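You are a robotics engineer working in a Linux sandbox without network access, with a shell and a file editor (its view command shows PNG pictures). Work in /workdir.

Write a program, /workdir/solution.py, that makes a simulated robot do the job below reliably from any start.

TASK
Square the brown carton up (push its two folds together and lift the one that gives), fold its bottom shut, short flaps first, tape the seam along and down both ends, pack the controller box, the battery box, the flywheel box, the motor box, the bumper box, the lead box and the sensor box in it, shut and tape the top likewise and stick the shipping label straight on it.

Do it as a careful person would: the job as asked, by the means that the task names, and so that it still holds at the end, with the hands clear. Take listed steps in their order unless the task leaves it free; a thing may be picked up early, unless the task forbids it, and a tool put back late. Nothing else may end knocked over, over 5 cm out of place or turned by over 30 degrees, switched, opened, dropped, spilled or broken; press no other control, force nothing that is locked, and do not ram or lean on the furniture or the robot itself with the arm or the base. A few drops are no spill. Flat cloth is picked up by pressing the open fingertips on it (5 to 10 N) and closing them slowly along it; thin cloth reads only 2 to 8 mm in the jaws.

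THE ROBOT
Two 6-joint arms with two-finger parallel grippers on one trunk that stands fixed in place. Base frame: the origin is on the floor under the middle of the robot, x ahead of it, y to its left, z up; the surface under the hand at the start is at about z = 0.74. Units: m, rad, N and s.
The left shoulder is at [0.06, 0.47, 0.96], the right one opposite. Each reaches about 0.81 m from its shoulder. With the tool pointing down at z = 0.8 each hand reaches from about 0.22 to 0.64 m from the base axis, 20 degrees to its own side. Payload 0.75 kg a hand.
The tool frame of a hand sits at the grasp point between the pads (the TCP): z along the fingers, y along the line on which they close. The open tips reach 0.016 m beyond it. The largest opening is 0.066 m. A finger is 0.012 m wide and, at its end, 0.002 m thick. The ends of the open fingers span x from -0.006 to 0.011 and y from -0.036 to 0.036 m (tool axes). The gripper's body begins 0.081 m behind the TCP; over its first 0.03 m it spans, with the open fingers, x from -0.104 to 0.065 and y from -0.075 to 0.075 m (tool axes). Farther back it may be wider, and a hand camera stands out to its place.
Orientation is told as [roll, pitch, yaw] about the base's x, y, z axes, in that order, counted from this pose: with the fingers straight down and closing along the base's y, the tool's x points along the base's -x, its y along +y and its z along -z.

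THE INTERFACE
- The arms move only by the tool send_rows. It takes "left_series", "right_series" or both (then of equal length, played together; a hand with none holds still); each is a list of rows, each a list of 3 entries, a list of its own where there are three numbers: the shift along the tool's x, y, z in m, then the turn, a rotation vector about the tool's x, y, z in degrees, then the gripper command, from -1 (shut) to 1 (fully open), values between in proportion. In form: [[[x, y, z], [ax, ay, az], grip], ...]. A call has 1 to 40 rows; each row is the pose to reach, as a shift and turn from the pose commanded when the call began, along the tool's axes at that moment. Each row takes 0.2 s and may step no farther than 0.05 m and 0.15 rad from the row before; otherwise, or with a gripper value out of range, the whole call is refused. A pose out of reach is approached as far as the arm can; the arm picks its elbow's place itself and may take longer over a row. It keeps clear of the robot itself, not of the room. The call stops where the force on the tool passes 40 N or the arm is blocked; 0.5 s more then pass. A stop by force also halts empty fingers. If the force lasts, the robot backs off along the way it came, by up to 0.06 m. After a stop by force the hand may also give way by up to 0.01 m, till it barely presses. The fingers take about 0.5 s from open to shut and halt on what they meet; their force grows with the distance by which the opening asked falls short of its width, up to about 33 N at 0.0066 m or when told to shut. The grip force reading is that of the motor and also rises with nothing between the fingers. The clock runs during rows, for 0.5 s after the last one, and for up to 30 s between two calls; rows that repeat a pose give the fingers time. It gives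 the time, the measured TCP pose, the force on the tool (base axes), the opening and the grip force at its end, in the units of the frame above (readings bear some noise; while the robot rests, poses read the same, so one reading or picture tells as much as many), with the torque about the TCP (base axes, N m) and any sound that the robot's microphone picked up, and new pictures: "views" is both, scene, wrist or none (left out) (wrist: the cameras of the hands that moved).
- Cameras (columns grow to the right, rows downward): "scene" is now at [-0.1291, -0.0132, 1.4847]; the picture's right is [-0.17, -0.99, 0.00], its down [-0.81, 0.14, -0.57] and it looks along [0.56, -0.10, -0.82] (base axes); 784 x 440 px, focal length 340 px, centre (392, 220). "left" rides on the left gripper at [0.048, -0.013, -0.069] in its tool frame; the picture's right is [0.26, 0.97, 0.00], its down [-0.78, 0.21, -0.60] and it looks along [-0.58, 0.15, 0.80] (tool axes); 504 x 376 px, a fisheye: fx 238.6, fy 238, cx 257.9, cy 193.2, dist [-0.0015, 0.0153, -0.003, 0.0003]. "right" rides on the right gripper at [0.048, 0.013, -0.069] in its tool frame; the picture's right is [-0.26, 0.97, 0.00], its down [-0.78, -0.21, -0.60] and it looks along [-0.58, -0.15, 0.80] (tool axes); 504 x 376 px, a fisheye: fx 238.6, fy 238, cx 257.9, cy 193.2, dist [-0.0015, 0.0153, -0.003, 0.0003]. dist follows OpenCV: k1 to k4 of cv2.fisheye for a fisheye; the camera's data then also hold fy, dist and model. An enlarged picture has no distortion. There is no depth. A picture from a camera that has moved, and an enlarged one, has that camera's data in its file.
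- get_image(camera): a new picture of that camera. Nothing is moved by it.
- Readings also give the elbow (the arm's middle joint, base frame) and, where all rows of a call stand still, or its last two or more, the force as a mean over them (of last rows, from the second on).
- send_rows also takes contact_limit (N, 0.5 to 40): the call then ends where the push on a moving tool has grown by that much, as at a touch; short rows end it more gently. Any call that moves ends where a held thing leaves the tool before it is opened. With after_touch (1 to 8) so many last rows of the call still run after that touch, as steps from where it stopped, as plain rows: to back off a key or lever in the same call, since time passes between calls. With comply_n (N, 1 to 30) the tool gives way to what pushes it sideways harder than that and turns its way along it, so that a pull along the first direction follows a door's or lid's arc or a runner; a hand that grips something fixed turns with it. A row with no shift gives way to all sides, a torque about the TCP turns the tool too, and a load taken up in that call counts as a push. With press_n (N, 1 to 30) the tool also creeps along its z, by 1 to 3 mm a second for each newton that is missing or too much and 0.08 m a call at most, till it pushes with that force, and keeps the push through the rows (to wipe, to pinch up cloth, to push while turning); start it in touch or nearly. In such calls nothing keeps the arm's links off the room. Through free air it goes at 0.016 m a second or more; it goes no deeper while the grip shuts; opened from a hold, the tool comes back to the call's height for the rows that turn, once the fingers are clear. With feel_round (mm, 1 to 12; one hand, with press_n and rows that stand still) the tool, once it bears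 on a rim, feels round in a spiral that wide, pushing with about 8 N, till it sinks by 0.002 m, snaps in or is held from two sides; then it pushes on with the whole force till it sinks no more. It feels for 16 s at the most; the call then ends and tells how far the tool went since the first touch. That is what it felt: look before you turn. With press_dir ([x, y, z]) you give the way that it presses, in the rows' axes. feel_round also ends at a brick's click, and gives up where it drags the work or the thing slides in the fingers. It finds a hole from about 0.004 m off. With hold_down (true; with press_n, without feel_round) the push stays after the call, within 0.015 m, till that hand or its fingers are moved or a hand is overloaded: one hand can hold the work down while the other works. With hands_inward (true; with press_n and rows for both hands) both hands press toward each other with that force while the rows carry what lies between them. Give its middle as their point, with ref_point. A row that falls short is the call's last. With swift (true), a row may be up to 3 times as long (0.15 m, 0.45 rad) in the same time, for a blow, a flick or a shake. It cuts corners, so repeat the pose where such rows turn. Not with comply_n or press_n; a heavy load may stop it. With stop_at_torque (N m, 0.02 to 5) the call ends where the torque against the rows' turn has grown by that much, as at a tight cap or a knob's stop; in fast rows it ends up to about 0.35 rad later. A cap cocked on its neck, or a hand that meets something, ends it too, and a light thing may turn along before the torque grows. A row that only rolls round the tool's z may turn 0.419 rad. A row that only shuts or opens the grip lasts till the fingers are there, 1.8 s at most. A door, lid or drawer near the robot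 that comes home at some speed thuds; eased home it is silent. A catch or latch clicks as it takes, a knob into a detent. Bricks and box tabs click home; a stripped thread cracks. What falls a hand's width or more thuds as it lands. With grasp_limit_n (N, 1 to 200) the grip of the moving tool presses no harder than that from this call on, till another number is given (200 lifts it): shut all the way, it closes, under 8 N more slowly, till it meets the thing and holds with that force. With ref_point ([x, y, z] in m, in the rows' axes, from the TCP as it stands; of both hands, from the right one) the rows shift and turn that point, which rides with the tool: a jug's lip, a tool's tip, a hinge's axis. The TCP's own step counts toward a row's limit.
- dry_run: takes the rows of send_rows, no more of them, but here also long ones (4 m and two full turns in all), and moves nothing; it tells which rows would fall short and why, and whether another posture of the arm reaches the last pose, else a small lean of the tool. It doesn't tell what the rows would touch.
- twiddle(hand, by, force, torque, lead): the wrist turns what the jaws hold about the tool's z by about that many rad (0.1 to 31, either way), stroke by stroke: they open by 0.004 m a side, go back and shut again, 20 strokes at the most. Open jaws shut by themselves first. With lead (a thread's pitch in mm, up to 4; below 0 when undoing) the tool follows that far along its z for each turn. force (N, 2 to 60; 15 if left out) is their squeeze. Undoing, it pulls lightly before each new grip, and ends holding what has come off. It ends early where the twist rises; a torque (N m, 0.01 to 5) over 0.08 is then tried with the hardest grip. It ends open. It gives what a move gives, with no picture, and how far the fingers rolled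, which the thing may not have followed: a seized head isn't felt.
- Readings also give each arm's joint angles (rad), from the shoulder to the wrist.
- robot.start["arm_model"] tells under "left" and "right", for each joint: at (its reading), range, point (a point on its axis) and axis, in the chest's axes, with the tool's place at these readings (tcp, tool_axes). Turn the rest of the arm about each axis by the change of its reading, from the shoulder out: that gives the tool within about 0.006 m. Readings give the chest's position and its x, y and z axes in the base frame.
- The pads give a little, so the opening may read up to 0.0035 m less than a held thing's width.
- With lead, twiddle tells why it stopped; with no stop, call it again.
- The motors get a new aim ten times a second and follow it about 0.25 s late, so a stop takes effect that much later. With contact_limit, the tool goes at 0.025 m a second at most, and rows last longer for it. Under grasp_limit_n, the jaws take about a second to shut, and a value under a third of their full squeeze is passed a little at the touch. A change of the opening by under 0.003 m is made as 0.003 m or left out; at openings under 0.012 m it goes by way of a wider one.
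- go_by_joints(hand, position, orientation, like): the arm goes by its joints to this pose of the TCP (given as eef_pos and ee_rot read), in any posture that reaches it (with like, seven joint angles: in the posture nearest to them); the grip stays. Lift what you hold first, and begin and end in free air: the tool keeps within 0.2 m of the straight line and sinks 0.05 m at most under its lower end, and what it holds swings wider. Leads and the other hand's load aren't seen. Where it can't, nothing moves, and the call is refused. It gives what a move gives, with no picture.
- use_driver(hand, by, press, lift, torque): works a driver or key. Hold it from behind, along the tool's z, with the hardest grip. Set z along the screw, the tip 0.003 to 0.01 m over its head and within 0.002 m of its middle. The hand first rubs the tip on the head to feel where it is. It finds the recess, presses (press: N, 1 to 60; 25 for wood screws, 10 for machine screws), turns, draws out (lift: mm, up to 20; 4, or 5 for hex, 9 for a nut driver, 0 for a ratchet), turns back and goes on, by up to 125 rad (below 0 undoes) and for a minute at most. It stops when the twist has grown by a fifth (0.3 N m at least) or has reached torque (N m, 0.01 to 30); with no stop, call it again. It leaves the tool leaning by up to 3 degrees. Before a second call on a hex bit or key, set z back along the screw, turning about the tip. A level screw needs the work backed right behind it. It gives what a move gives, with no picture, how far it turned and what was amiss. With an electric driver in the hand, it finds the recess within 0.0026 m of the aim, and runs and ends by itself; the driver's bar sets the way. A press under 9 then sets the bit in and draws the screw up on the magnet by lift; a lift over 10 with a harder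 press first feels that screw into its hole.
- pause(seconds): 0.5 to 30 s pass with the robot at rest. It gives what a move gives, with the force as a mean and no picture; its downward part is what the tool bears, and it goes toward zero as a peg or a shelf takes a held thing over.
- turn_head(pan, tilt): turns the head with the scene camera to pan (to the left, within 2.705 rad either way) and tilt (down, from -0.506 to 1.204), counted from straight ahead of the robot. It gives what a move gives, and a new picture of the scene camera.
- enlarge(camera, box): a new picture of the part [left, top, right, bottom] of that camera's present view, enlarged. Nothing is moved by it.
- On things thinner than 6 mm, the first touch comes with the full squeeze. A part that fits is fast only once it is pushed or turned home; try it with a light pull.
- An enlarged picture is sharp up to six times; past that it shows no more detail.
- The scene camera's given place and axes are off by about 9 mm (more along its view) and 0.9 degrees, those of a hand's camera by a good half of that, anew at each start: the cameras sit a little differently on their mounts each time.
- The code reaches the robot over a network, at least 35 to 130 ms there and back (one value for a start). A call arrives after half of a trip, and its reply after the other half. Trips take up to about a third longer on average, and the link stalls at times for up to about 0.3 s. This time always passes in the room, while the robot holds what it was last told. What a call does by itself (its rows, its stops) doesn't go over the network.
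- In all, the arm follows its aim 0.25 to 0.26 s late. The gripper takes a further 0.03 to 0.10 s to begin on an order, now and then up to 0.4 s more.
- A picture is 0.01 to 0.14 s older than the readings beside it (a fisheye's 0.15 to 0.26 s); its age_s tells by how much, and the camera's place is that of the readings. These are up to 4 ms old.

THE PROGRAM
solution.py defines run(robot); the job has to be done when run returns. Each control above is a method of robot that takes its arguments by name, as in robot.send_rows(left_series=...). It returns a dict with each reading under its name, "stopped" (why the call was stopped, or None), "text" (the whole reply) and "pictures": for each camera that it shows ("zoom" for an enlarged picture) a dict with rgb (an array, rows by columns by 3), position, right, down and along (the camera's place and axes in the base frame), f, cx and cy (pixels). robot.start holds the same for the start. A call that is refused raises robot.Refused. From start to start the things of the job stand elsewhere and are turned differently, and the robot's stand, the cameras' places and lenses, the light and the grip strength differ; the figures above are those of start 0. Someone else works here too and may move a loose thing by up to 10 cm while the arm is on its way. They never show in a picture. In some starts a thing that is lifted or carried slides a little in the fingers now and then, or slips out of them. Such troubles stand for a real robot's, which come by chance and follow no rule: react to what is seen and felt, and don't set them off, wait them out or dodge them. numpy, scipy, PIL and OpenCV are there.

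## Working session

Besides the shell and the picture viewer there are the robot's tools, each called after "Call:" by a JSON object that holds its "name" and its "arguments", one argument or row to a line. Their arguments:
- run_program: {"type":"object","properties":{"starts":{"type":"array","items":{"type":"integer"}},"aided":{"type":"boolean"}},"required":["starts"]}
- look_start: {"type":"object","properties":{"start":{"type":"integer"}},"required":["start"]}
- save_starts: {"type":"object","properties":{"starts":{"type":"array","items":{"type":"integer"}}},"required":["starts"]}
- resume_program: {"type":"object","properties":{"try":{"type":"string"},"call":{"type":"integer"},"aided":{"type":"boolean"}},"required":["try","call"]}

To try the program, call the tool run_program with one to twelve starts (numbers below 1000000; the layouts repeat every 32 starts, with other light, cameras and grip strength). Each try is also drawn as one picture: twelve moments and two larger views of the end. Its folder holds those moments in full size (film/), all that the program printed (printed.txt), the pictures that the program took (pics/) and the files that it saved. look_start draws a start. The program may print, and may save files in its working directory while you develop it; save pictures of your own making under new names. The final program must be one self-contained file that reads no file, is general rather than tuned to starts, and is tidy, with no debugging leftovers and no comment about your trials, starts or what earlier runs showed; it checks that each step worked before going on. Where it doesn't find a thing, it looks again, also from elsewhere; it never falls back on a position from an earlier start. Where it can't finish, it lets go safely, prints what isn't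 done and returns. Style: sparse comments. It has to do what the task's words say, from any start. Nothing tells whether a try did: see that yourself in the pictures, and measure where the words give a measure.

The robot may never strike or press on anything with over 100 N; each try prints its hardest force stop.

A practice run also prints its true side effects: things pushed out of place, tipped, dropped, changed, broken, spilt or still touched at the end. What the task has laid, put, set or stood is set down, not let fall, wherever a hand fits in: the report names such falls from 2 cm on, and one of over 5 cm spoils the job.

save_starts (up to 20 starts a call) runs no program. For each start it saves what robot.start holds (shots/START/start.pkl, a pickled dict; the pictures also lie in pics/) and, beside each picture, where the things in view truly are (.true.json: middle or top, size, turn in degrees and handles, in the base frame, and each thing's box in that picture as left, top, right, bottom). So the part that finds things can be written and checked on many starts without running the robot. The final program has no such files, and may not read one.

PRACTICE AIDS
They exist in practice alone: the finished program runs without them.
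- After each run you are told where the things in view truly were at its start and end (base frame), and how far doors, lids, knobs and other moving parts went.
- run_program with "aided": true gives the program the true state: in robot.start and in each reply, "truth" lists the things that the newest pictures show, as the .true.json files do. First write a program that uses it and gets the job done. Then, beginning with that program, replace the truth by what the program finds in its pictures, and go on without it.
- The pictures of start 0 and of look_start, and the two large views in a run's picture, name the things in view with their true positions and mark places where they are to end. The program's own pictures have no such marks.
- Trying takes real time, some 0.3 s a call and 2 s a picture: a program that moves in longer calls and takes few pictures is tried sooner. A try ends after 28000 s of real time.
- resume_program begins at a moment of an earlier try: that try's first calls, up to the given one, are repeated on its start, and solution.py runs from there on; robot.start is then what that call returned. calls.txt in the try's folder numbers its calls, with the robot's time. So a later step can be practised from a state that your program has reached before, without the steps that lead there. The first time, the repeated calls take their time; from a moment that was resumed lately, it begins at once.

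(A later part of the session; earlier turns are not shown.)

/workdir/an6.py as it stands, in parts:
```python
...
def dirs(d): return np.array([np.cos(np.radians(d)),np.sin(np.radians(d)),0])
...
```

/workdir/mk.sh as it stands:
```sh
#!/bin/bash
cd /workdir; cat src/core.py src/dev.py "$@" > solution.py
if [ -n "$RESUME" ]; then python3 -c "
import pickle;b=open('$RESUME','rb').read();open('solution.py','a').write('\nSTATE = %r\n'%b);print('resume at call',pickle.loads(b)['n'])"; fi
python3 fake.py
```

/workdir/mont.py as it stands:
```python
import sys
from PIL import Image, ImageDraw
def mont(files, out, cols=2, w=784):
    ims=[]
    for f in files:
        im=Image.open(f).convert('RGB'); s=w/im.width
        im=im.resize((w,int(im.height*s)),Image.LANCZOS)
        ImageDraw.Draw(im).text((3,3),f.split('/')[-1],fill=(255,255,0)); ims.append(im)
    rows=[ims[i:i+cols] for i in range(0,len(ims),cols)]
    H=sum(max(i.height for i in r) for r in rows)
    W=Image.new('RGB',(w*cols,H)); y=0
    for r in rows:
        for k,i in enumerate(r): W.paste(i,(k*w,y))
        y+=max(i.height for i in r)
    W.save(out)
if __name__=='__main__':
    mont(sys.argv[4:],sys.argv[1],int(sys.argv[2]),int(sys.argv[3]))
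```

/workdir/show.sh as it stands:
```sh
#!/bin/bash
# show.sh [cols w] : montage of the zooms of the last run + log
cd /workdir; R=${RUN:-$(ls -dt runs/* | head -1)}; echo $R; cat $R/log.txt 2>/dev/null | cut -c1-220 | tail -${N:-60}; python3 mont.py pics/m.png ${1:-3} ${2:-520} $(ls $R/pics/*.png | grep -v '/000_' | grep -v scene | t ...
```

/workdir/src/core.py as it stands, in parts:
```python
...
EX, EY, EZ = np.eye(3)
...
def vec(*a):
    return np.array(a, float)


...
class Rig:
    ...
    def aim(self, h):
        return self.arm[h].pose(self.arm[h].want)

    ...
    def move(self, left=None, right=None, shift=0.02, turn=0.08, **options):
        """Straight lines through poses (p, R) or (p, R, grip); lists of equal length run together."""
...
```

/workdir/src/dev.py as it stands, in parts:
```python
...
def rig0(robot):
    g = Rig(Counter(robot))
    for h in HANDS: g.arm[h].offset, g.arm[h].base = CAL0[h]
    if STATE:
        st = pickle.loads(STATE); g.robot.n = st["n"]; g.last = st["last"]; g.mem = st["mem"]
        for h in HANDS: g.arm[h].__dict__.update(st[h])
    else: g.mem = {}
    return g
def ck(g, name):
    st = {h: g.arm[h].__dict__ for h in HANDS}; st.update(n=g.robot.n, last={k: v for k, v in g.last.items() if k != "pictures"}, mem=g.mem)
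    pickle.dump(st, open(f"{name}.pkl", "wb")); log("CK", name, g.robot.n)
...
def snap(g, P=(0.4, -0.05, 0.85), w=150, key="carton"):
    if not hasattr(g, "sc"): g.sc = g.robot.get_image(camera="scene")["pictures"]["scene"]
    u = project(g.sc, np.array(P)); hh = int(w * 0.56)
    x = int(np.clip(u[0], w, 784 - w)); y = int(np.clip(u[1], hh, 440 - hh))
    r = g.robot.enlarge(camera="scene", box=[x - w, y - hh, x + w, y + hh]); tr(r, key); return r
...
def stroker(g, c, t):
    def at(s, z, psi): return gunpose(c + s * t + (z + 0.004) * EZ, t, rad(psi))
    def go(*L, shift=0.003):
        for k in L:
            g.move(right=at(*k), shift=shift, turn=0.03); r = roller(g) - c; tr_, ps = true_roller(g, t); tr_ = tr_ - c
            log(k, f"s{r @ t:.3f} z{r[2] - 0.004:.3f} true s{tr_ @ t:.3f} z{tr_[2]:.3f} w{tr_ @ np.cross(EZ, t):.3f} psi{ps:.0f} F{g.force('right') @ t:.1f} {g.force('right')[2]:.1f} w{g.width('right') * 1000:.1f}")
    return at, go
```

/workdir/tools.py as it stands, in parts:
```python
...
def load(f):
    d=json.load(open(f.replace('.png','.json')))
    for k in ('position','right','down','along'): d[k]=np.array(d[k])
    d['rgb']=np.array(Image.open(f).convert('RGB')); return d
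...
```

View /workdir/start0/pics/000_scene.png

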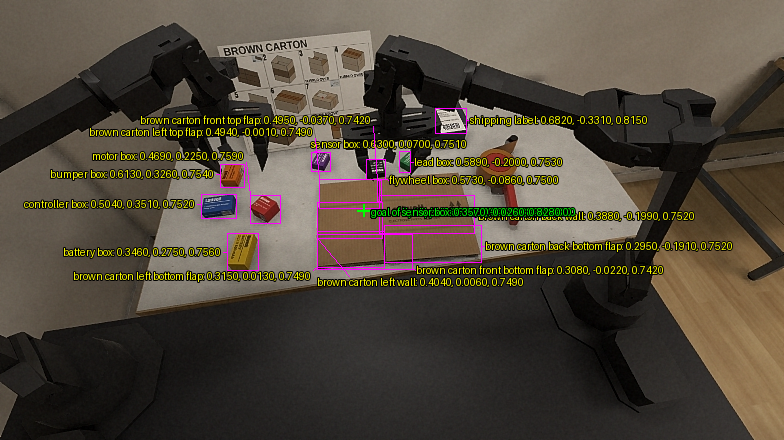

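```bash
cd /workdir; ls shots/0 shots/0/pics; cat shots/0/pics/*scene.true.json | python3 -c "
import json,sys
d=json.load(sys.stdin)
for t in (d if isinstance(d,list) else d.get('things',d)): print(t)
"; ls pics | tr '\n' ' '
```

```text
shots/0:
pics
start.pkl

shots/0/pics:
000_left.json
000_left.png
000_left.true.json
000_right.json
000_right.png
000_right.true.json
000_scene.json
000_scene.png
000_scene.true.json
{'name': 'controller box', 'centre': [0.504, 0.351, 0.752], 'size': [0.078, 0.052, 0.024], 'yaw': -90.0, 'tilt': 0, 'foot_top_z': [0.74, 0.764], 'box': [201, 194, 236, 218]}
{'name': 'brown carton inside', 'top': [0.357, -0.026, 0.828], 'size': [0.228, 0.158], 'yaw': -94.0}
{'name': 'battery box', 'centre': [0.346, 0.275, 0.756], 'size': [0.088, 0.042, 0.032], 'yaw': 169.0, 'tilt': 0, 'foot_top_z': [0.74, 0.772], 'box': [227, 233, 258, 270]}
{'name': 'flywheel box', 'centre': [0.573, -0.086, 0.75], 'size': [0.056, 0.056, 0.02], 'yaw': 89.0, 'tilt': 0, 'foot_top_z': [0.74, 0.76], 'box': [366, 159, 385, 179]}
{'name': 'motor box', 'centre': [0.469, 0.225, 0.759], 'size': [0.05, 0.05, 0.038], 'yaw': -131.0, 'tilt': 0, 'foot_top_z': [0.74, 0.778], 'box': [250, 195, 280, 223]}
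{'name': 'bumper box', 'centre': [0.613, 0.326, 0.754], 'size': [0.064, 0.044, 0.028], 'yaw': -10.0, 'tilt': 0, 'foot_top_z': [0.74, 0.768], 'box': [220, 164, 244, 187]}
{'name': 'lead box', 'centre': [0.589, -0.2, 0.753], 'size': [0.07, 0.04, 0.026], 'yaw': 131.0, 'tilt': 0, 'foot_top_z': [0.74, 0.766], 'box': [399, 151, 410, 172]}
{'name': 'sensor box', 'centre': [0.63, 0.07, 0.751], 'size': [0.052, 0.038, 0.022], 'yaw': 156.0, 'tilt': 0, 'foot_top_z': [0.74, 0.762], 'box': [311, 152, 330, 171]}
{'name': 'shipping label', 'centre': [0.682, -0.331, 0.815], 'size': [0.076, 0.114, 0.0], 'yaw': -88.0, 'tilt': 0, 'foot_top_z': [0.814, 0.816], 'box': [435, 108, 466, 133]}
{'name': 'brown carton front bottom flap', 'centre': [0.308, -0.022, 0.742], 'handles': [[0.276, 0.02, 0.742]], 'moves': 'turns', 'axis': [0.08, 1.0, 0.0], 'pivot': [0.351, -0.025, 0.742], 'now': 0.0, 'shut_open': [90.0, 0.0], 'box': [317, 234, 412, 269]}
{'name': 'brown carton back bottom flap', 'centre': [0.295, -0.191, 0.752], 'handles': [[0.257, -0.228, 0.752]], 'moves': 'turns', 'axis': [-0.08, -1.0, 0.0], 'pivot': [0.338, -0.195, 0.752], 'now': 0.0, 'shut_open': [90.0, 0.0], 'box': [384, 225, 481, 262]}
{'name': 'brown carton left bottom flap', 'centre': [0.315, 0.013, 0.749], 'handles': [[0.278, -0.012, 0.75]], 'moves': 'turns', 'axis': [-0.08, -1.0, 0.03], 'pivot': [0.358, 0.009, 0.749], 'now': 0.0, 'shut_open': [90.0, 0.0], 'box': [317, 231, 384, 267]}
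{'name': 'brown carton back wall', 'centre': [0.388, -0.199, 0.752], 'moves': 'turns', 'axis': [-1.0, 0.08, 0.0], 'pivot': [0.379, -0.318, 0.75], 'now': 178.0, 'shut_open': [90.0, 0.0], 'box': [379, 195, 474, 233]}
{'name': 'brown carton left wall', 'centre': [0.404, 0.006, 0.749], 'moves': 'turns', 'axis': [-1.0, 0.08, 0.0], 'pivot': [0.398, -0.079, 0.75], 'now': 2.0, 'shut_open': [90.0, 0.0], 'box': [317, 202, 382, 238]}
{'name': 'brown carton left top flap', 'centre': [0.494, -0.001, 0.749], 'handles': [[0.529, -0.004, 0.749]], 'moves': 'turns', 'axis': [0.08, 1.0, -0.03], 'pivot': [0.451, 0.002, 0.749], 'now': 0.0, 'shut_open': [90.0, 0.0], 'box': [319, 179, 379, 208]}
{'name': 'brown carton front top flap', 'centre': [0.495, -0.037, 0.742], 'handles': [[0.53, -0.039, 0.742]], 'moves': 'turns', 'axis': [-0.08, -1.0, 0.0], 'pivot': [0.452, -0.033, 0.742], 'now': 0.0, 'shut_open': [90.0, 0.0], 'box': [377, 180, 381, 201]}
all0.png all1.png m.png m2.png 
```

```bash
cd /workdir; ls runs/035_start0 runs/035_start0/pics runs/032_start0/pics; RUN=runs/035_start0 N=1 ./show.sh 2 780; cat runs/035_start0/*.txt | head -60 | cut -c1-200
```

```text
runs/032_start0/pics:
230_right.json
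230_right.png
233_scene.json
233_scene.png
234_zoom.json
234_zoom.png
237_zoom.json
237_zoom.png
239_zoom.json
239_zoom.png
241_zoom.json
241_zoom.png
242_left.json
242_left.png
244_zoom.json
244_zoom.png
246_zoom.json
246_zoom.png
248_zoom.json
248_zoom.png
249_left.json
249_left.png

runs/035_start0:
calls.txt
down.pkl
film
film.png
log.txt
pics
printed.txt
solution.py
taped.pkl

runs/035_start0/pics:
248_scene.json
248_scene.png
249_zoom.json
249_zoom.png
257_zoom.json
257_zoom.png
260_zoom.json
260_zoom.png
264_zoom.json
264_zoom.png
270_zoom.json
270_zoom.png
runs/035_start0
CK taped 223
1 1.2 s turn_head
2 2.4 s send_rows
3 7.4 s send_rows
4 9.0 s send_rows
5 9.7 s send_rows
6 10.5 s send_rows
7 11.2 s send_rows
8 12.0 s send_rows
9 13.1 s send_rows
10 14.3 s send_rows
11 16.1 s send_rows
12 16.8 s send_rows
13 17.6 s send_rows
14 18.3 s send_rows
15 22.1 s send_rows
16 22.1 s get_image
17 22.2 s enlarge
18 23.9 s send_rows
19 24.0 s enlarge
20 25.4 s send_rows
21 25.5 s enlarge
22 26.9 s send_rows
23 26.9 s enlarge
24 28.9 s send_rows
25 31.9 s send_rows
26 32.0 s enlarge
27 34.0 s send_rows
28 35.7 s send_rows
29 35.8 s get_image
30 35.8 s enlarge
31 37.2 s send_rows
32 37.2 s enlarge
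33 38.6 s send_rows
34 38.6 s enlarge
35 40.0 s send_rows
36 40.0 s enlarge
37 41.4 s send_rows
38 41.4 s enlarge
39 42.8 s send_rows
40 42.8 s enlarge
41 44.0 s send_rows
42 44.0 s enlarge
43 47.4 s send_rows
44 49.2 s send_rows
45 51.3 s send_rows
46 52.7 s send_rows
47 52.7 s enlarge
48 73.3 s pause
49 93.8 s pause
50 114.3 s pause
51 116.3 s send_rows
52 117.5 s send_rows
53 124.2 s send_rows
54 127.6 s send_rows
55 128.3 s send_rows
56 129.1 s send_rows
57 130.1 s send_rows
58 130.8 s send_rows
59 132.4 s send_rows
60 132.4 s get_image
```

View /workdir/pics/m.png

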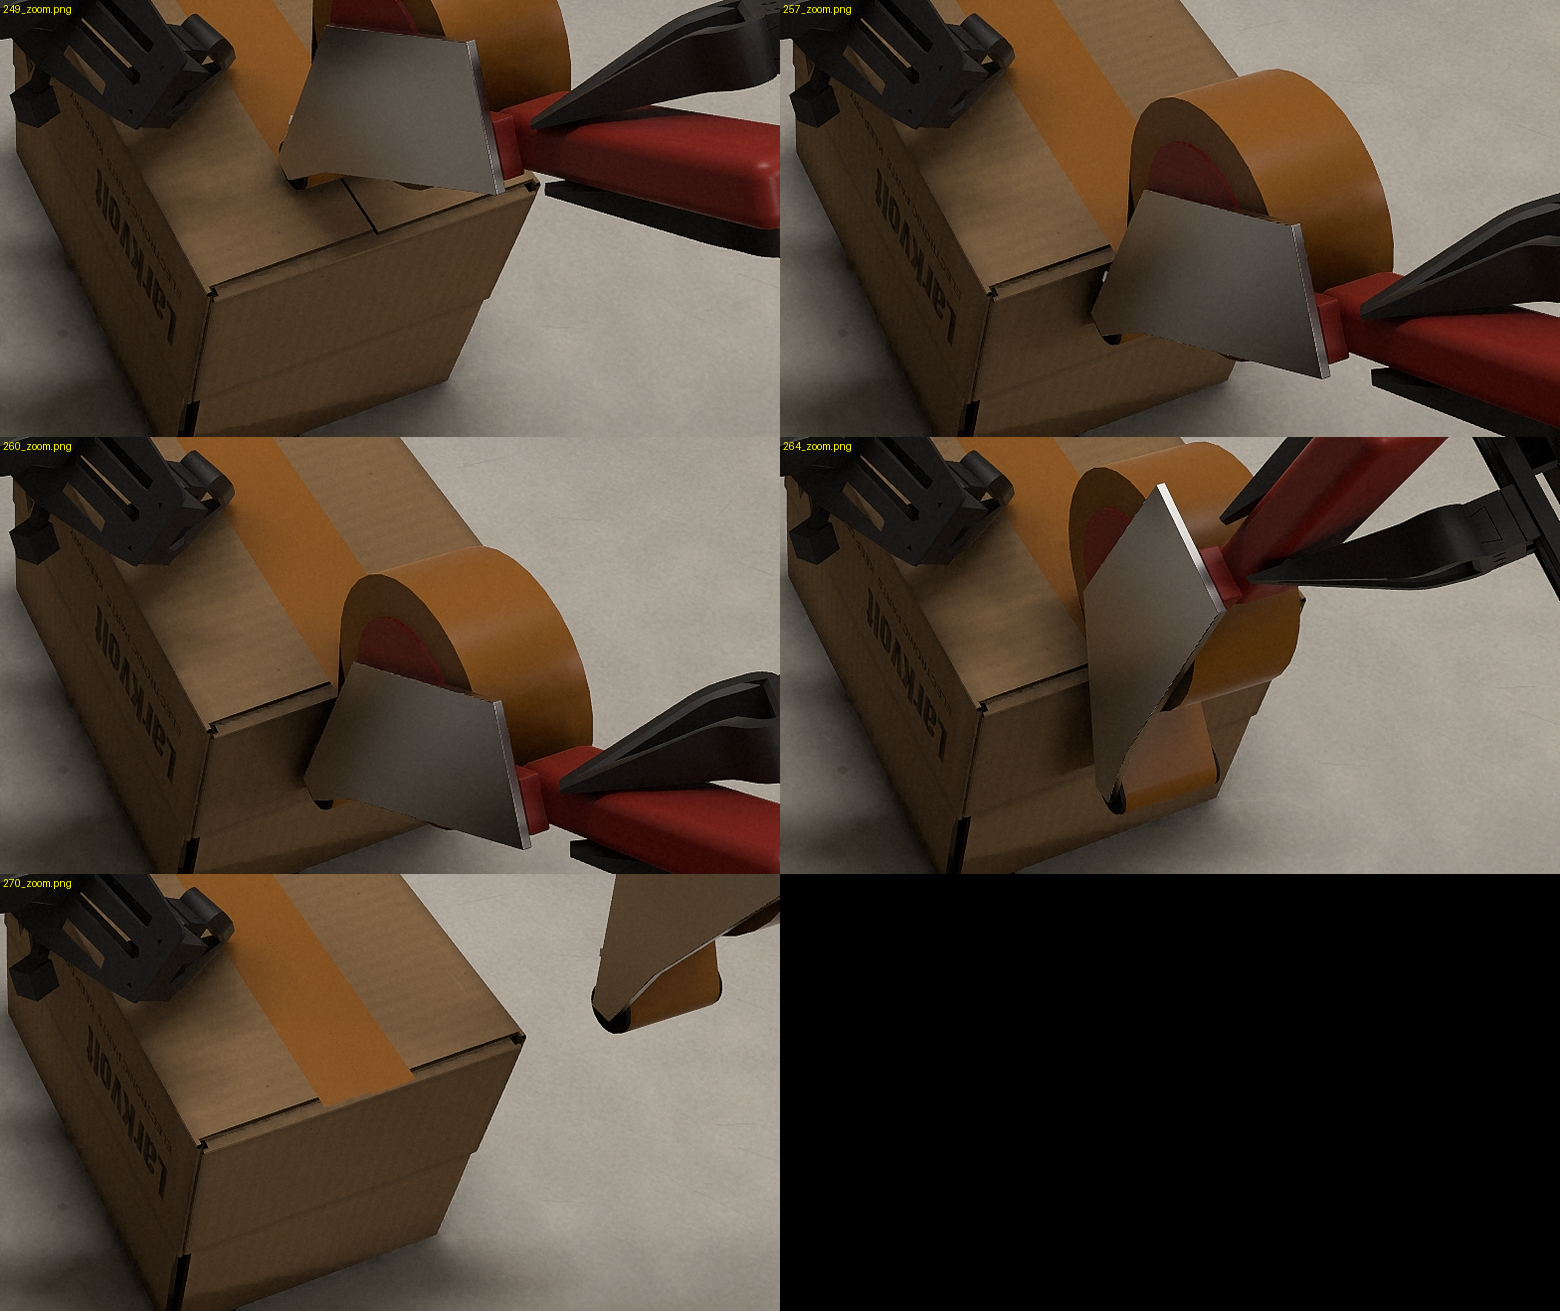

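```bash
cd /workdir; cat > exp/e27.py <<'E'
def run(robot):
    g = rig0(robot); robot = g.robot
    t = dirs(200); c = vec(0.378, -0.129, 0.931)
    at, go = stroker(g, c, t)
    def look(): snap(g, c + 0.0 * t, 90, "tape gun")
    look()
    go((-0.12, 0.04, 50), (-0.115, 0.03, 30), shift=0.01)
    go((-0.115, 0.015, 20), (-0.115, 0.0, 20), (-0.095, 0.0, 20)); look()
    p, R = g.aim("left"); g.move(left=[(p + 0.03 * EZ, R), (p + 0.05 * EZ + 0.13 * dirs(120), R)])
    go((-0.075, 0.0, 20), (-0.05, 0.0, 30), (-0.025, 0.0, 45)); look()
    go((-0.01, 0.0, 70), (0.01, 0.0, 85), (0.03, 0.0, 95), (0.05, 0.0, 105), (0.07, 0.0, 115), (0.09, 0.0, 122), (0.11, 0.0, 128)); look()
    go((0.11, 0.05, 110), (0.11, 0.12, 90), shift=0.01); p, R = g.aim("right"); g.move(right=(p + vec(0.05, -0.15, 0), R)); look()
E
RESUME=runs/031_start0/ready.pkl ./mk.sh exp/e27.py; tail -5 /tmp/fake/log.txt
```

```text
resume at call 187
fake ok 19 calls 516 s
(0.11, 0.0, 128) s0.116 z-0.001 true s-0.155 z0.020 w0.006 psi61 F4.8 -5.4 w0.0
   T red tape gun:[0.508, -0.088, 1.096] y21.0 t90
(0.11, 0.05, 110) s0.112 z0.057 true s-0.155 z0.020 w0.006 psi61 F4.8 -5.4 w0.0
(0.11, 0.12, 90) s0.111 z0.127 true s-0.155 z0.020 w0.006 psi61 F4.8 -5.4 w0.0
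   T red tape gun:[0.508, -0.088, 1.096] y21.0 t90
```

Call:
{"name": "resume_program", "arguments": {
  "try": "031_start0",
  "call": 187,
  "aided": true
}}

```text
start 0: the program ran to its end; ended at 518 s after 25 calls; force stops 1, the hardest at 40 N; side effects: sp gun is still touched; picture: runs/036_start0/film.png
truly, at the start (base frame, m): controller box middle [0.504, 0.351, 0.752], turned -90.0 degrees; brown carton inside top [0.357, -0.026, 0.828], turned -94.0 degrees; battery box middle [0.346, 0.275, 0.756], turned 169.0 degrees; flywheel box middle [0.573, -0.086, 0.75], turned 89.0 degrees; motor box middle [0.469, 0.225, 0.759], turned -131.0 degrees; bumper box middle [0.613, 0.326, 0.754], turned -10.0 degrees; lead box middle [0.589, -0.2, 0.753], turned 131.0 degrees; sensor box middle [0.63, 0.07, 0.751], turned 156.0 degrees; shipping label middle [0.682, -0.331, 0.815], turned -88.0 degrees; brown carton front bottom flap middle [0.308, -0.022, 0.742], turned to 0.0 degrees (shut 90.0, open 0.0); brown carton back bottom flap middle [0.295, -0.191, 0.752], turned to 0.0 degrees (shut 90.0, open 0.0); brown carton left bottom flap middle [0.315, 0.013, 0.749], turned to 0.0 degrees (shut 90.0, open 0.0); brown carton back wall middle [0.388, -0.199, 0.752], turned to 178.0 degrees (shut 90.0, open 0.0); brown carton left wall middle [0.404, 0.006, 0.749], turned to 2.0 degrees (shut 90.0, open 0.0); brown carton left top flap middle [0.494, -0.001, 0.749], turned to 0.0 degrees (shut 90.0, open 0.0); brown carton front top flap middle [0.495, -0.037, 0.742], turned to 0.0 degrees (shut 90.0, open 0.0)
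truly, at the end (base frame, m): brown carton middle [0.4, -0.194, 0.876], turned 155.0 degrees; controller box middle [0.504, 0.351, 0.752], turned -90.0 degrees; brown carton inside top [0.363, -0.273, 0.921], turned 155.0 degrees; battery box middle [0.346, 0.275, 0.756], turned 169.0 degrees; flywheel box middle [0.576, -0.086, 0.75], turned 84.0 degrees; motor box middle [0.469, 0.225, 0.759], turned -131.0 degrees; bumper box middle [0.613, 0.326, 0.754], turned -10.0 degrees; lead box middle [0.589, -0.2, 0.753], turned 131.0 degrees; sensor box middle [0.63, 0.07, 0.751], turned 156.0 degrees; shipping label middle [0.682, -0.331, 0.815], turned -88.0 degrees; red tape gun middle [0.389, -0.343, 1.214], turned -69.0 degrees; brown carton right wall middle [0.254, -0.222, 0.876], turned to 90.6 degrees (shut 90.0, open 0.0); brown carton right bottom flap middle [0.293, -0.24, 0.925], turned to 88.0 degrees (shut 90.0, open 0.0); brown carton front bottom flap middle [0.385, -0.226, 0.953], turned to 53.0 degrees (shut 90.0, open 0.0); brown carton right top flap middle [0.254, -0.222, 0.787], turned to 1.0 degrees (shut 90.0, open 0.0); brown carton back bottom flap middle [0.34, -0.327, 0.96], turned to 41.3 degrees (shut 90.0, open 0.0)
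truly, parts that move: brown carton front bottom flap turns from 90 (shut) to 0 (open) degrees: 0 at the start, 0 to 90.3 on the way, 53 at the end; brown carton back bottom flap turns from 90 (shut) to 0 (open) degrees: 0 at the start, 0 to 90.3 on the way, 41.3 at the end; brown carton left bottom flap turns from 90 (shut) to 0 (open) degrees: 0 at the start, 0 to 89.4 on the way, 88.6 at the end; brown carton back wall turns from 90 (shut) to 0 (open) degrees: 178 at the start, 91 to 178 on the way, 91.1 at the end; brown carton left wall turns from 90 (shut) to 0 (open) degrees: 2 at the start, 2 to 92.1 on the way, 92.1 at the end; brown carton left top flap turns from 90 (shut) to 0 (open) degrees: 0 at the start, 0 to 0 on the way, 0 at the end; brown carton front top flap turns from 90 (shut) to 0 (open) degrees: 0 at the start, -1.2 to 0 on the way, -1.2 at the end; brown carton right bottom flap turns from 90 (shut) to 0 (open) degrees: 90 at the start, 87.8 to 90.4 on the way, 88 at the end
```

```bash
cd /workdir; ./show.sh 2 780
```

```text
runs/036_start0
   T red tape gun:[0.508, -0.087, 1.096] y21.0 t90
(-0.12, 0.04, 50) s-0.118 z0.033 true s-0.119 z0.032 w0.003 psi52 F-4.6 -3.6 w21.6
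(-0.115, 0.03, 30) s-0.113 z0.021 true s-0.115 z0.019 w0.001 psi32 F-4.0 -3.2 w21.6
(-0.115, 0.015, 20) s-0.122 z0.035 true s-0.107 z0.011 w0.012 psi30 F-6.8 17.1 w23.7
   #193 send_rows: heard: rip
(-0.115, 0.0, 20) s-0.124 z0.038 true s-0.106 z0.009 w0.013 psi30 F-5.0 23.1 w23.9
   #194 send_rows: stopped in row 6 (left hand): the force on the tool passed its limit at 40 N (the readings are from after the stop); the commanded pose is now the measured one
(-0.095, 0.0, 20) s-0.112 z0.021 true s-0.107 z0.010 w0.020 psi23 F2.6 -4.4 w22.1
   T red tape gun:[0.39, -0.146, 1.045] y18.0 t97
(-0.075, 0.0, 20) s-0.085 z0.018 true s-0.089 z0.022 w0.011 psi16 F-5.0 -1.7 w21.7
   #198 send_rows: heard: rip
(-0.05, 0.0, 30) s-0.058 z0.009 true s-0.063 z0.014 w0.009 psi27 F-1.9 -4.3 w21.7
(-0.025, 0.0, 45) s-0.034 z0.012 true s-0.039 z0.014 w0.012 psi42 F0.6 -5.1 w21.6
   T red tape gun:[0.358, -0.149, 1.076] y15.0 t90
(-0.01, 0.0, 70) s-0.026 z0.014 true s-0.032 z0.015 w0.019 psi65 F0.4 -4.2 w21.7
(0.01, 0.0, 85) s-0.012 z0.014 true s-0.030 z0.016 w0.019 psi75 F-1.0 -3.4 w22.7
(0.03, 0.0, 95) s0.006 z0.014 true s-0.034 z0.011 w0.018 psi78 F-0.7 -2.7 w24.1
(0.05, 0.0, 105) s0.025 z0.011 true s-0.027 z0.004 w0.027 psi84 F-2.1 -1.0 w25.0
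(0.07, 0.0, 115) s0.046 z0.008 true s-0.012 z-0.003 w0.036 psi91 F-1.0 -2.0 w25.1
(0.09, 0.0, 122) s0.072 z0.007 true s0.034 z0.006 w0.047 psi107 F0.5 -2.4 w21.6
(0.11, 0.0, 128) s0.093 z0.006 true s0.058 z0.010 w0.052 psi114 F-6.6 0.5 w20.4
   T red tape gun:[0.44, -0.162, 1.042] y-95.0 t57
(0.11, 0.05, 110) s0.102 z0.053 true s0.078 z0.073 w0.055 psi102 F-6.0 -1.9 w19.8
(0.11, 0.12, 90) s0.106 z0.124 true s0.104 z0.143 w0.049 psi88 F-4.0 -1.9 w19.5
   T red tape gun:[0.389, -0.343, 1.214] y-69.0 t53
```

View /workdir/pics/m.png

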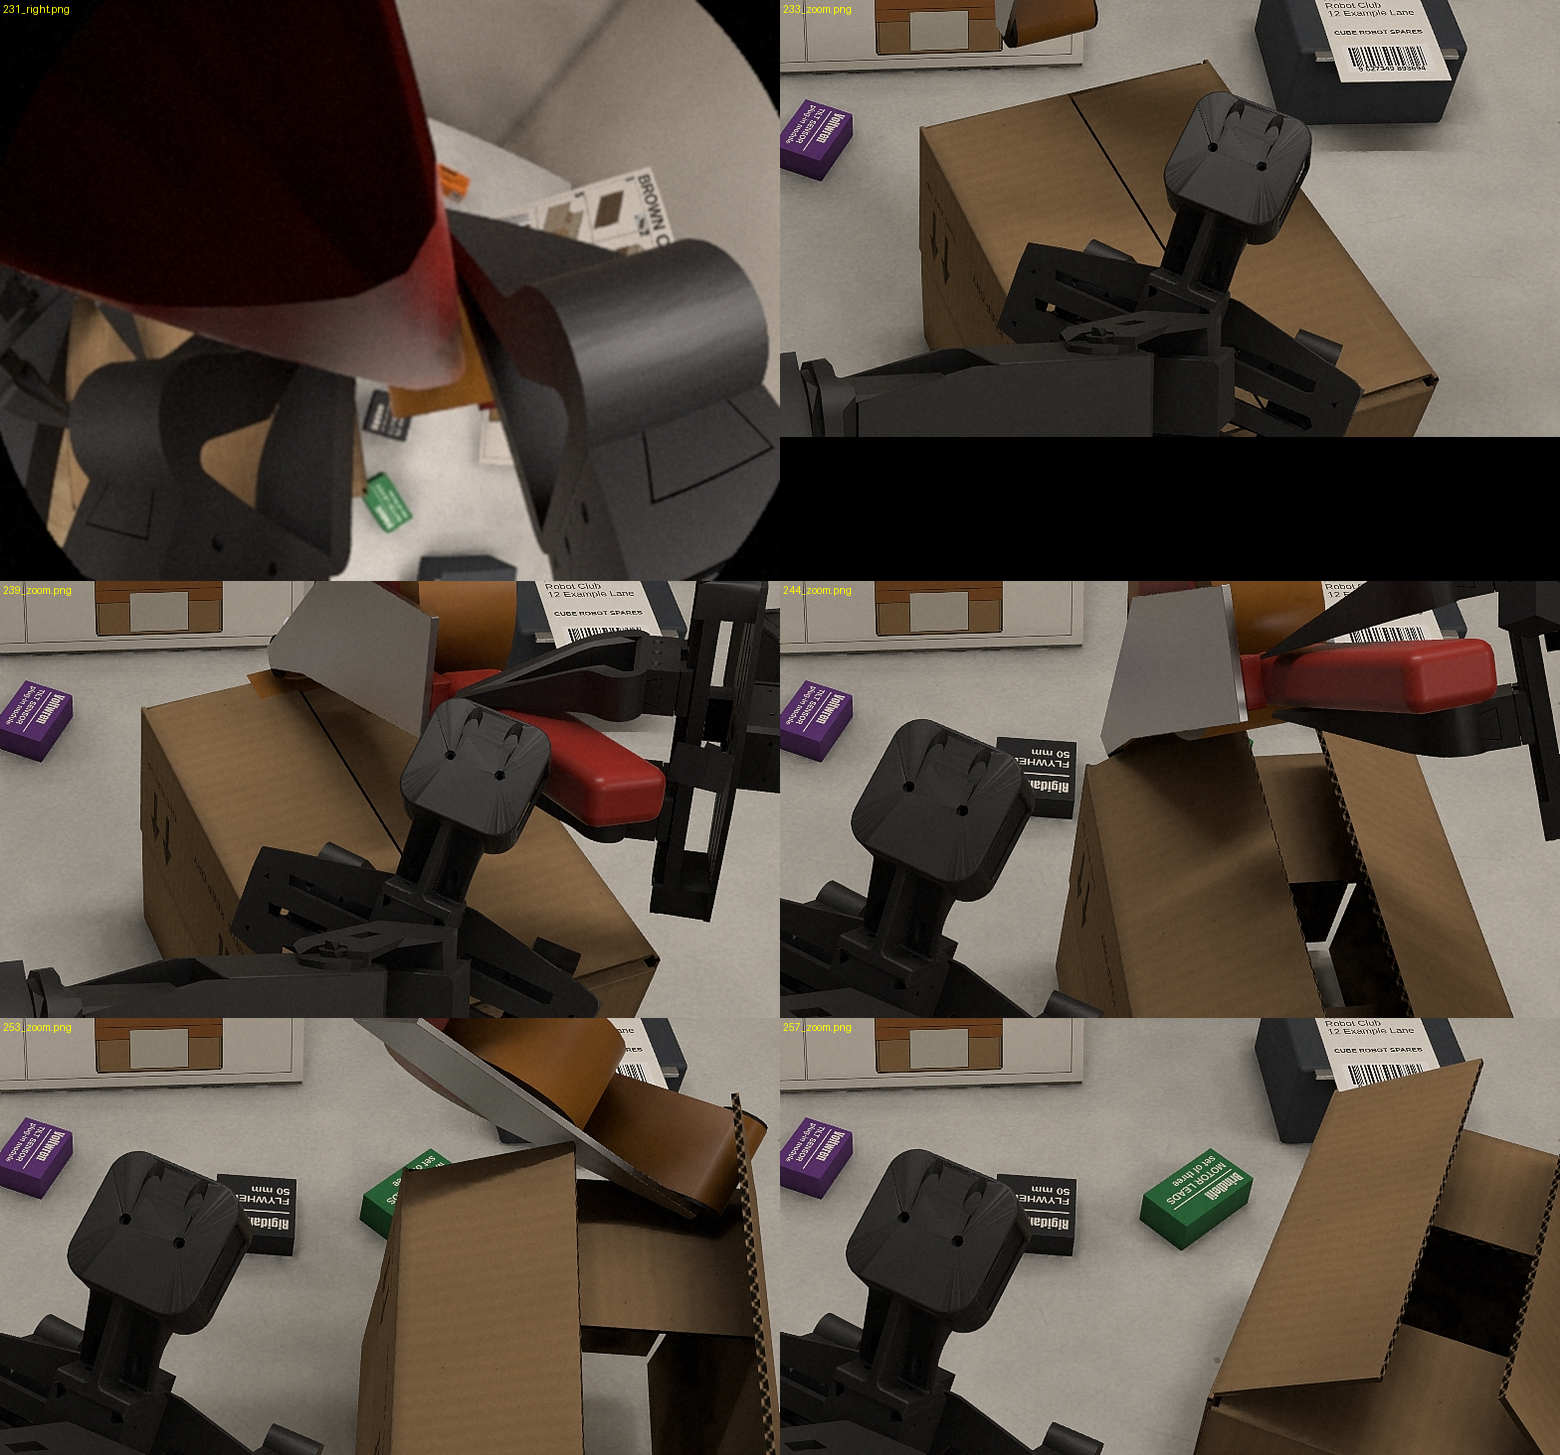

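```bash
cd /workdir; cat > exp/e27.py <<'E'
def run(robot):
    g = rig0(robot); robot = g.robot
    t = dirs(200); c = vec(0.378, -0.129, 0.931)
    at, go = stroker(g, c, t)
    def look(): snap(g, c + 0.0 * t, 90, "tape gun")
    go((-0.115, 0.03, 60), shift=0.01)
    go((-0.115, 0.0, 60), (-0.09, 0.0, 60), (-0.07, 0.0, 60))
    p, R = g.aim("left"); g.move(left=[(p + 0.03 * EZ, R), (p + 0.05 * EZ + 0.16 * dirs(110), R)])
    ck(g, "ontop")
    go((-0.06, 0.0, 80), (-0.04, 0.0, 90), (-0.02, 0.0, 95), (0.0, 0.0, 100), (0.02, 0.0, 105)); look()
    go((0.04, 0.0, 110), (0.06, 0.0, 115), (0.08, 0.0, 120), (0.1, 0.0, 125), (0.12, 0.0, 130)); look()
    go((0.11, 0.05, 110), (0.11, 0.12, 90), shift=0.01); p, R = g.aim("right"); g.move(right=(p + vec(0.05, -0.15, 0), R)); look()
E
RESUME=runs/031_start0/ready.pkl ./mk.sh exp/e27.py
```

```text
resume at call 187
fake ok 18 calls 506 s
```

Call:
{"name": "resume_program", "arguments": {
  "try": "031_start0",
  "call": 187,
  "aided": true
}}

```text
start 0: the program ran to its end; ended at 505 s after 22 calls; force stops 0; side effects: sp gun is still touched; picture: runs/037_start0/film.png
truly, at the start (base frame, m): controller box middle [0.504, 0.351, 0.752], turned -90.0 degrees; brown carton inside top [0.357, -0.026, 0.828], turned -94.0 degrees; battery box middle [0.346, 0.275, 0.756], turned 169.0 degrees; flywheel box middle [0.573, -0.086, 0.75], turned 89.0 degrees; motor box middle [0.469, 0.225, 0.759], turned -131.0 degrees; bumper box middle [0.613, 0.326, 0.754], turned -10.0 degrees; lead box middle [0.589, -0.2, 0.753], turned 131.0 degrees; sensor box middle [0.63, 0.07, 0.751], turned 156.0 degrees; shipping label middle [0.682, -0.331, 0.815], turned -88.0 degrees; brown carton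 front bottom flap middle [0.308, -0.022, 0.742], turned to 0.0 degrees (shut 90.0, open 0.0); brown carton back bottom flap middle [0.295, -0.191, 0.752], turned to 0.0 degrees (shut 90.0, open 0.0); brown carton left bottom flap middle [0.315, 0.013, 0.749], turned to 0.0 degrees (shut 90.0, open 0.0); brown carton back wall middle [0.388, -0.199, 0.752], turned to 178.0 degrees (shut 90.0, open 0.0); brown carton left wall middle [0.404, 0.006, 0.749], turned to 2.0 degrees (shut 90.0, open 0.0); brown carton left top flap middle [0.494, -0.001, 0.749], turned to 0.0 degrees (shut 90.0, open 0.0); brown carton front top flap middle [0.495, -0.037, 0.742], turned to 0.0 degrees (shut 90.0, open 0.0)
truly, at the end (base frame, m): brown carton middle [0.358, -0.046, 0.876], turned -160.0 degrees; controller box middle [0.504, 0.351, 0.752], turned -90.0 degrees; brown carton inside top [0.388, -0.128, 0.921], turned -160.0 degrees; battery box middle [0.346, 0.275, 0.756], turned 169.0 degrees; motor box middle [0.469, 0.225, 0.759], turned -131.0 degrees; bumper box middle [0.613, 0.326, 0.754], turned -10.0 degrees; sensor box middle [0.63, 0.07, 0.751], turned 156.0 degrees; shipping label middle [0.682, -0.331, 0.815], turned -88.0 degrees; red tape gun middle [0.377, -0.304, 1.187], turned -61.0 degrees; brown carton front bottom flap middle [0.373, -0.087, 0.927], turned to 90.3 degrees (shut 90.0, open 0.0); brown carton right bottom flap middle [0.313, -0.156, 0.923], turned to 90.0 degrees (shut 90.0, open 0.0); brown carton right wall middle [0.273, -0.17, 0.876], turned to 89.0 degrees (shut 90.0, open 0.0); brown carton front top flap middle [0.358, -0.047, 0.783], turned to 0.8 degrees (shut 90.0, open 0.0); brown carton back bottom flap middle [0.401,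 -0.17, 0.927], turned to 90.3 degrees (shut 90.0, open 0.0); brown carton left bottom flap middle [0.46, -0.1, 0.923], turned to 90.0 degrees (shut 90.0, open 0.0); brown carton right top flap middle [0.273, -0.17, 0.787], turned to 0.1 degrees (shut 90.0, open 0.0)
truly, parts that move: brown carton front bottom flap turns from 90 (shut) to 0 (open) degrees: 0 at the start, 0 to 90.3 on the way, 90.3 at the end; brown carton back bottom flap turns from 90 (shut) to 0 (open) degrees: 0 at the start, 0 to 90.3 on the way, 90.3 at the end; brown carton left bottom flap turns from 90 (shut) to 0 (open) degrees: 0 at the start, 0 to 90 on the way, 90 at the end; brown carton back wall turns from 90 (shut) to 0 (open) degrees: 178 at the start, 91 to 178 on the way, 91 at the end; brown carton left wall turns from 90 (shut) to 0 (open) degrees: 2 at the start, 2 to 89 on the way, 89 at the end; brown carton left top flap turns from 90 (shut) to 0 (open) degrees: 0 at the start, 0 to 0 on the way, 0 at the end; brown carton front top flap turns from 90 (shut) to 0 (open) degrees: 0 at the start, 0 to 1.2 on the way, 0.8 at the end; brown carton right bottom flap turns from 90 (shut) to 0 (open) degrees: 90 at the start, 90 to 90 on the way, 90 at the end
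```

```bash
cd /workdir; M=3 ./show.sh 2 780
```

```text
runs/037_start0
(-0.115, 0.03, 60) s-0.114 z0.025 true s-0.113 z0.023 w0.002 psi62 F-5.2 -3.3 w21.6
   #189 send_rows: heard: rip
(-0.115, 0.0, 60) s-0.122 z0.007 true s-0.123 z0.005 w0.001 psi58 F-4.9 1.6 w21.6
(-0.09, 0.0, 60) s-0.099 z0.010 true s-0.109 z0.012 w0.001 psi55 F-6.7 2.2 w21.8
   #191 send_rows: heard: rip
(-0.07, 0.0, 60) s-0.076 z0.010 true s-0.085 z0.011 w0.001 psi56 F-4.3 1.8 w21.8
CK ontop 192
(-0.06, 0.0, 80) s-0.068 z0.015 true s-0.076 z0.014 w0.002 psi75 F3.4 3.9 w21.8
   #194 send_rows: heard: rip
(-0.04, 0.0, 90) s-0.044 z0.016 true s-0.045 z0.015 w0.001 psi88 F3.7 4.4 w21.6
   #195 send_rows: heard: rip
(-0.02, 0.0, 95) s-0.023 z0.016 true s-0.022 z0.015 w0.002 psi94 F5.1 4.7 w21.6
   #196 send_rows: heard: rip
(0.0, 0.0, 100) s0.000 z0.015 true s0.003 z0.016 w0.001 psi100 F3.5 4.5 w21.7
   #197 send_rows: heard: rip
(0.02, 0.0, 105) s0.018 z0.015 true s0.024 z0.016 w0.001 psi105 F0.1 5.2 w21.7
   T red tape gun:[0.439, -0.108, 1.064] y-158.0 t90
   #200 send_rows: heard: rip
(0.04, 0.0, 110) s0.043 z0.013 true s0.051 z0.017 w0.002 psi113 F-1.2 6.2 w21.8
   #201 send_rows: heard: rip
(0.06, 0.0, 115) s0.063 z0.011 true s0.071 z0.017 w0.002 psi118 F-1.5 5.4 w21.8
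   #202 send_rows: heard: rip
(0.08, 0.0, 120) s0.082 z0.009 true s0.092 z0.017 w0.002 psi124 F-1.0 3.8 w22.1
   #203 send_rows: heard: rip
(0.1, 0.0, 125) s0.102 z0.008 true s0.111 z0.017 w0.003 psi129 F-0.4 2.7 w22.1
(0.12, 0.0, 130) s0.117 z0.012 true s0.124 z0.018 w0.001 psi131 F-7.2 13.7 w21.8
   T red tape gun:[0.385, -0.128, 1.015] y-158.0 t90
(0.11, 0.05, 110) s0.108 z0.046 true s0.111 z0.048 w0.006 psi110 F-5.2 -2.6 w21.6
   #207 send_rows: heard: snap
(0.11, 0.12, 90) s0.109 z0.116 true s0.111 z0.117 w0.007 psi91 F-2.3 -3.3 w21.6
   T red tape gun:[0.377, -0.304, 1.187] y-62.0 t88
```

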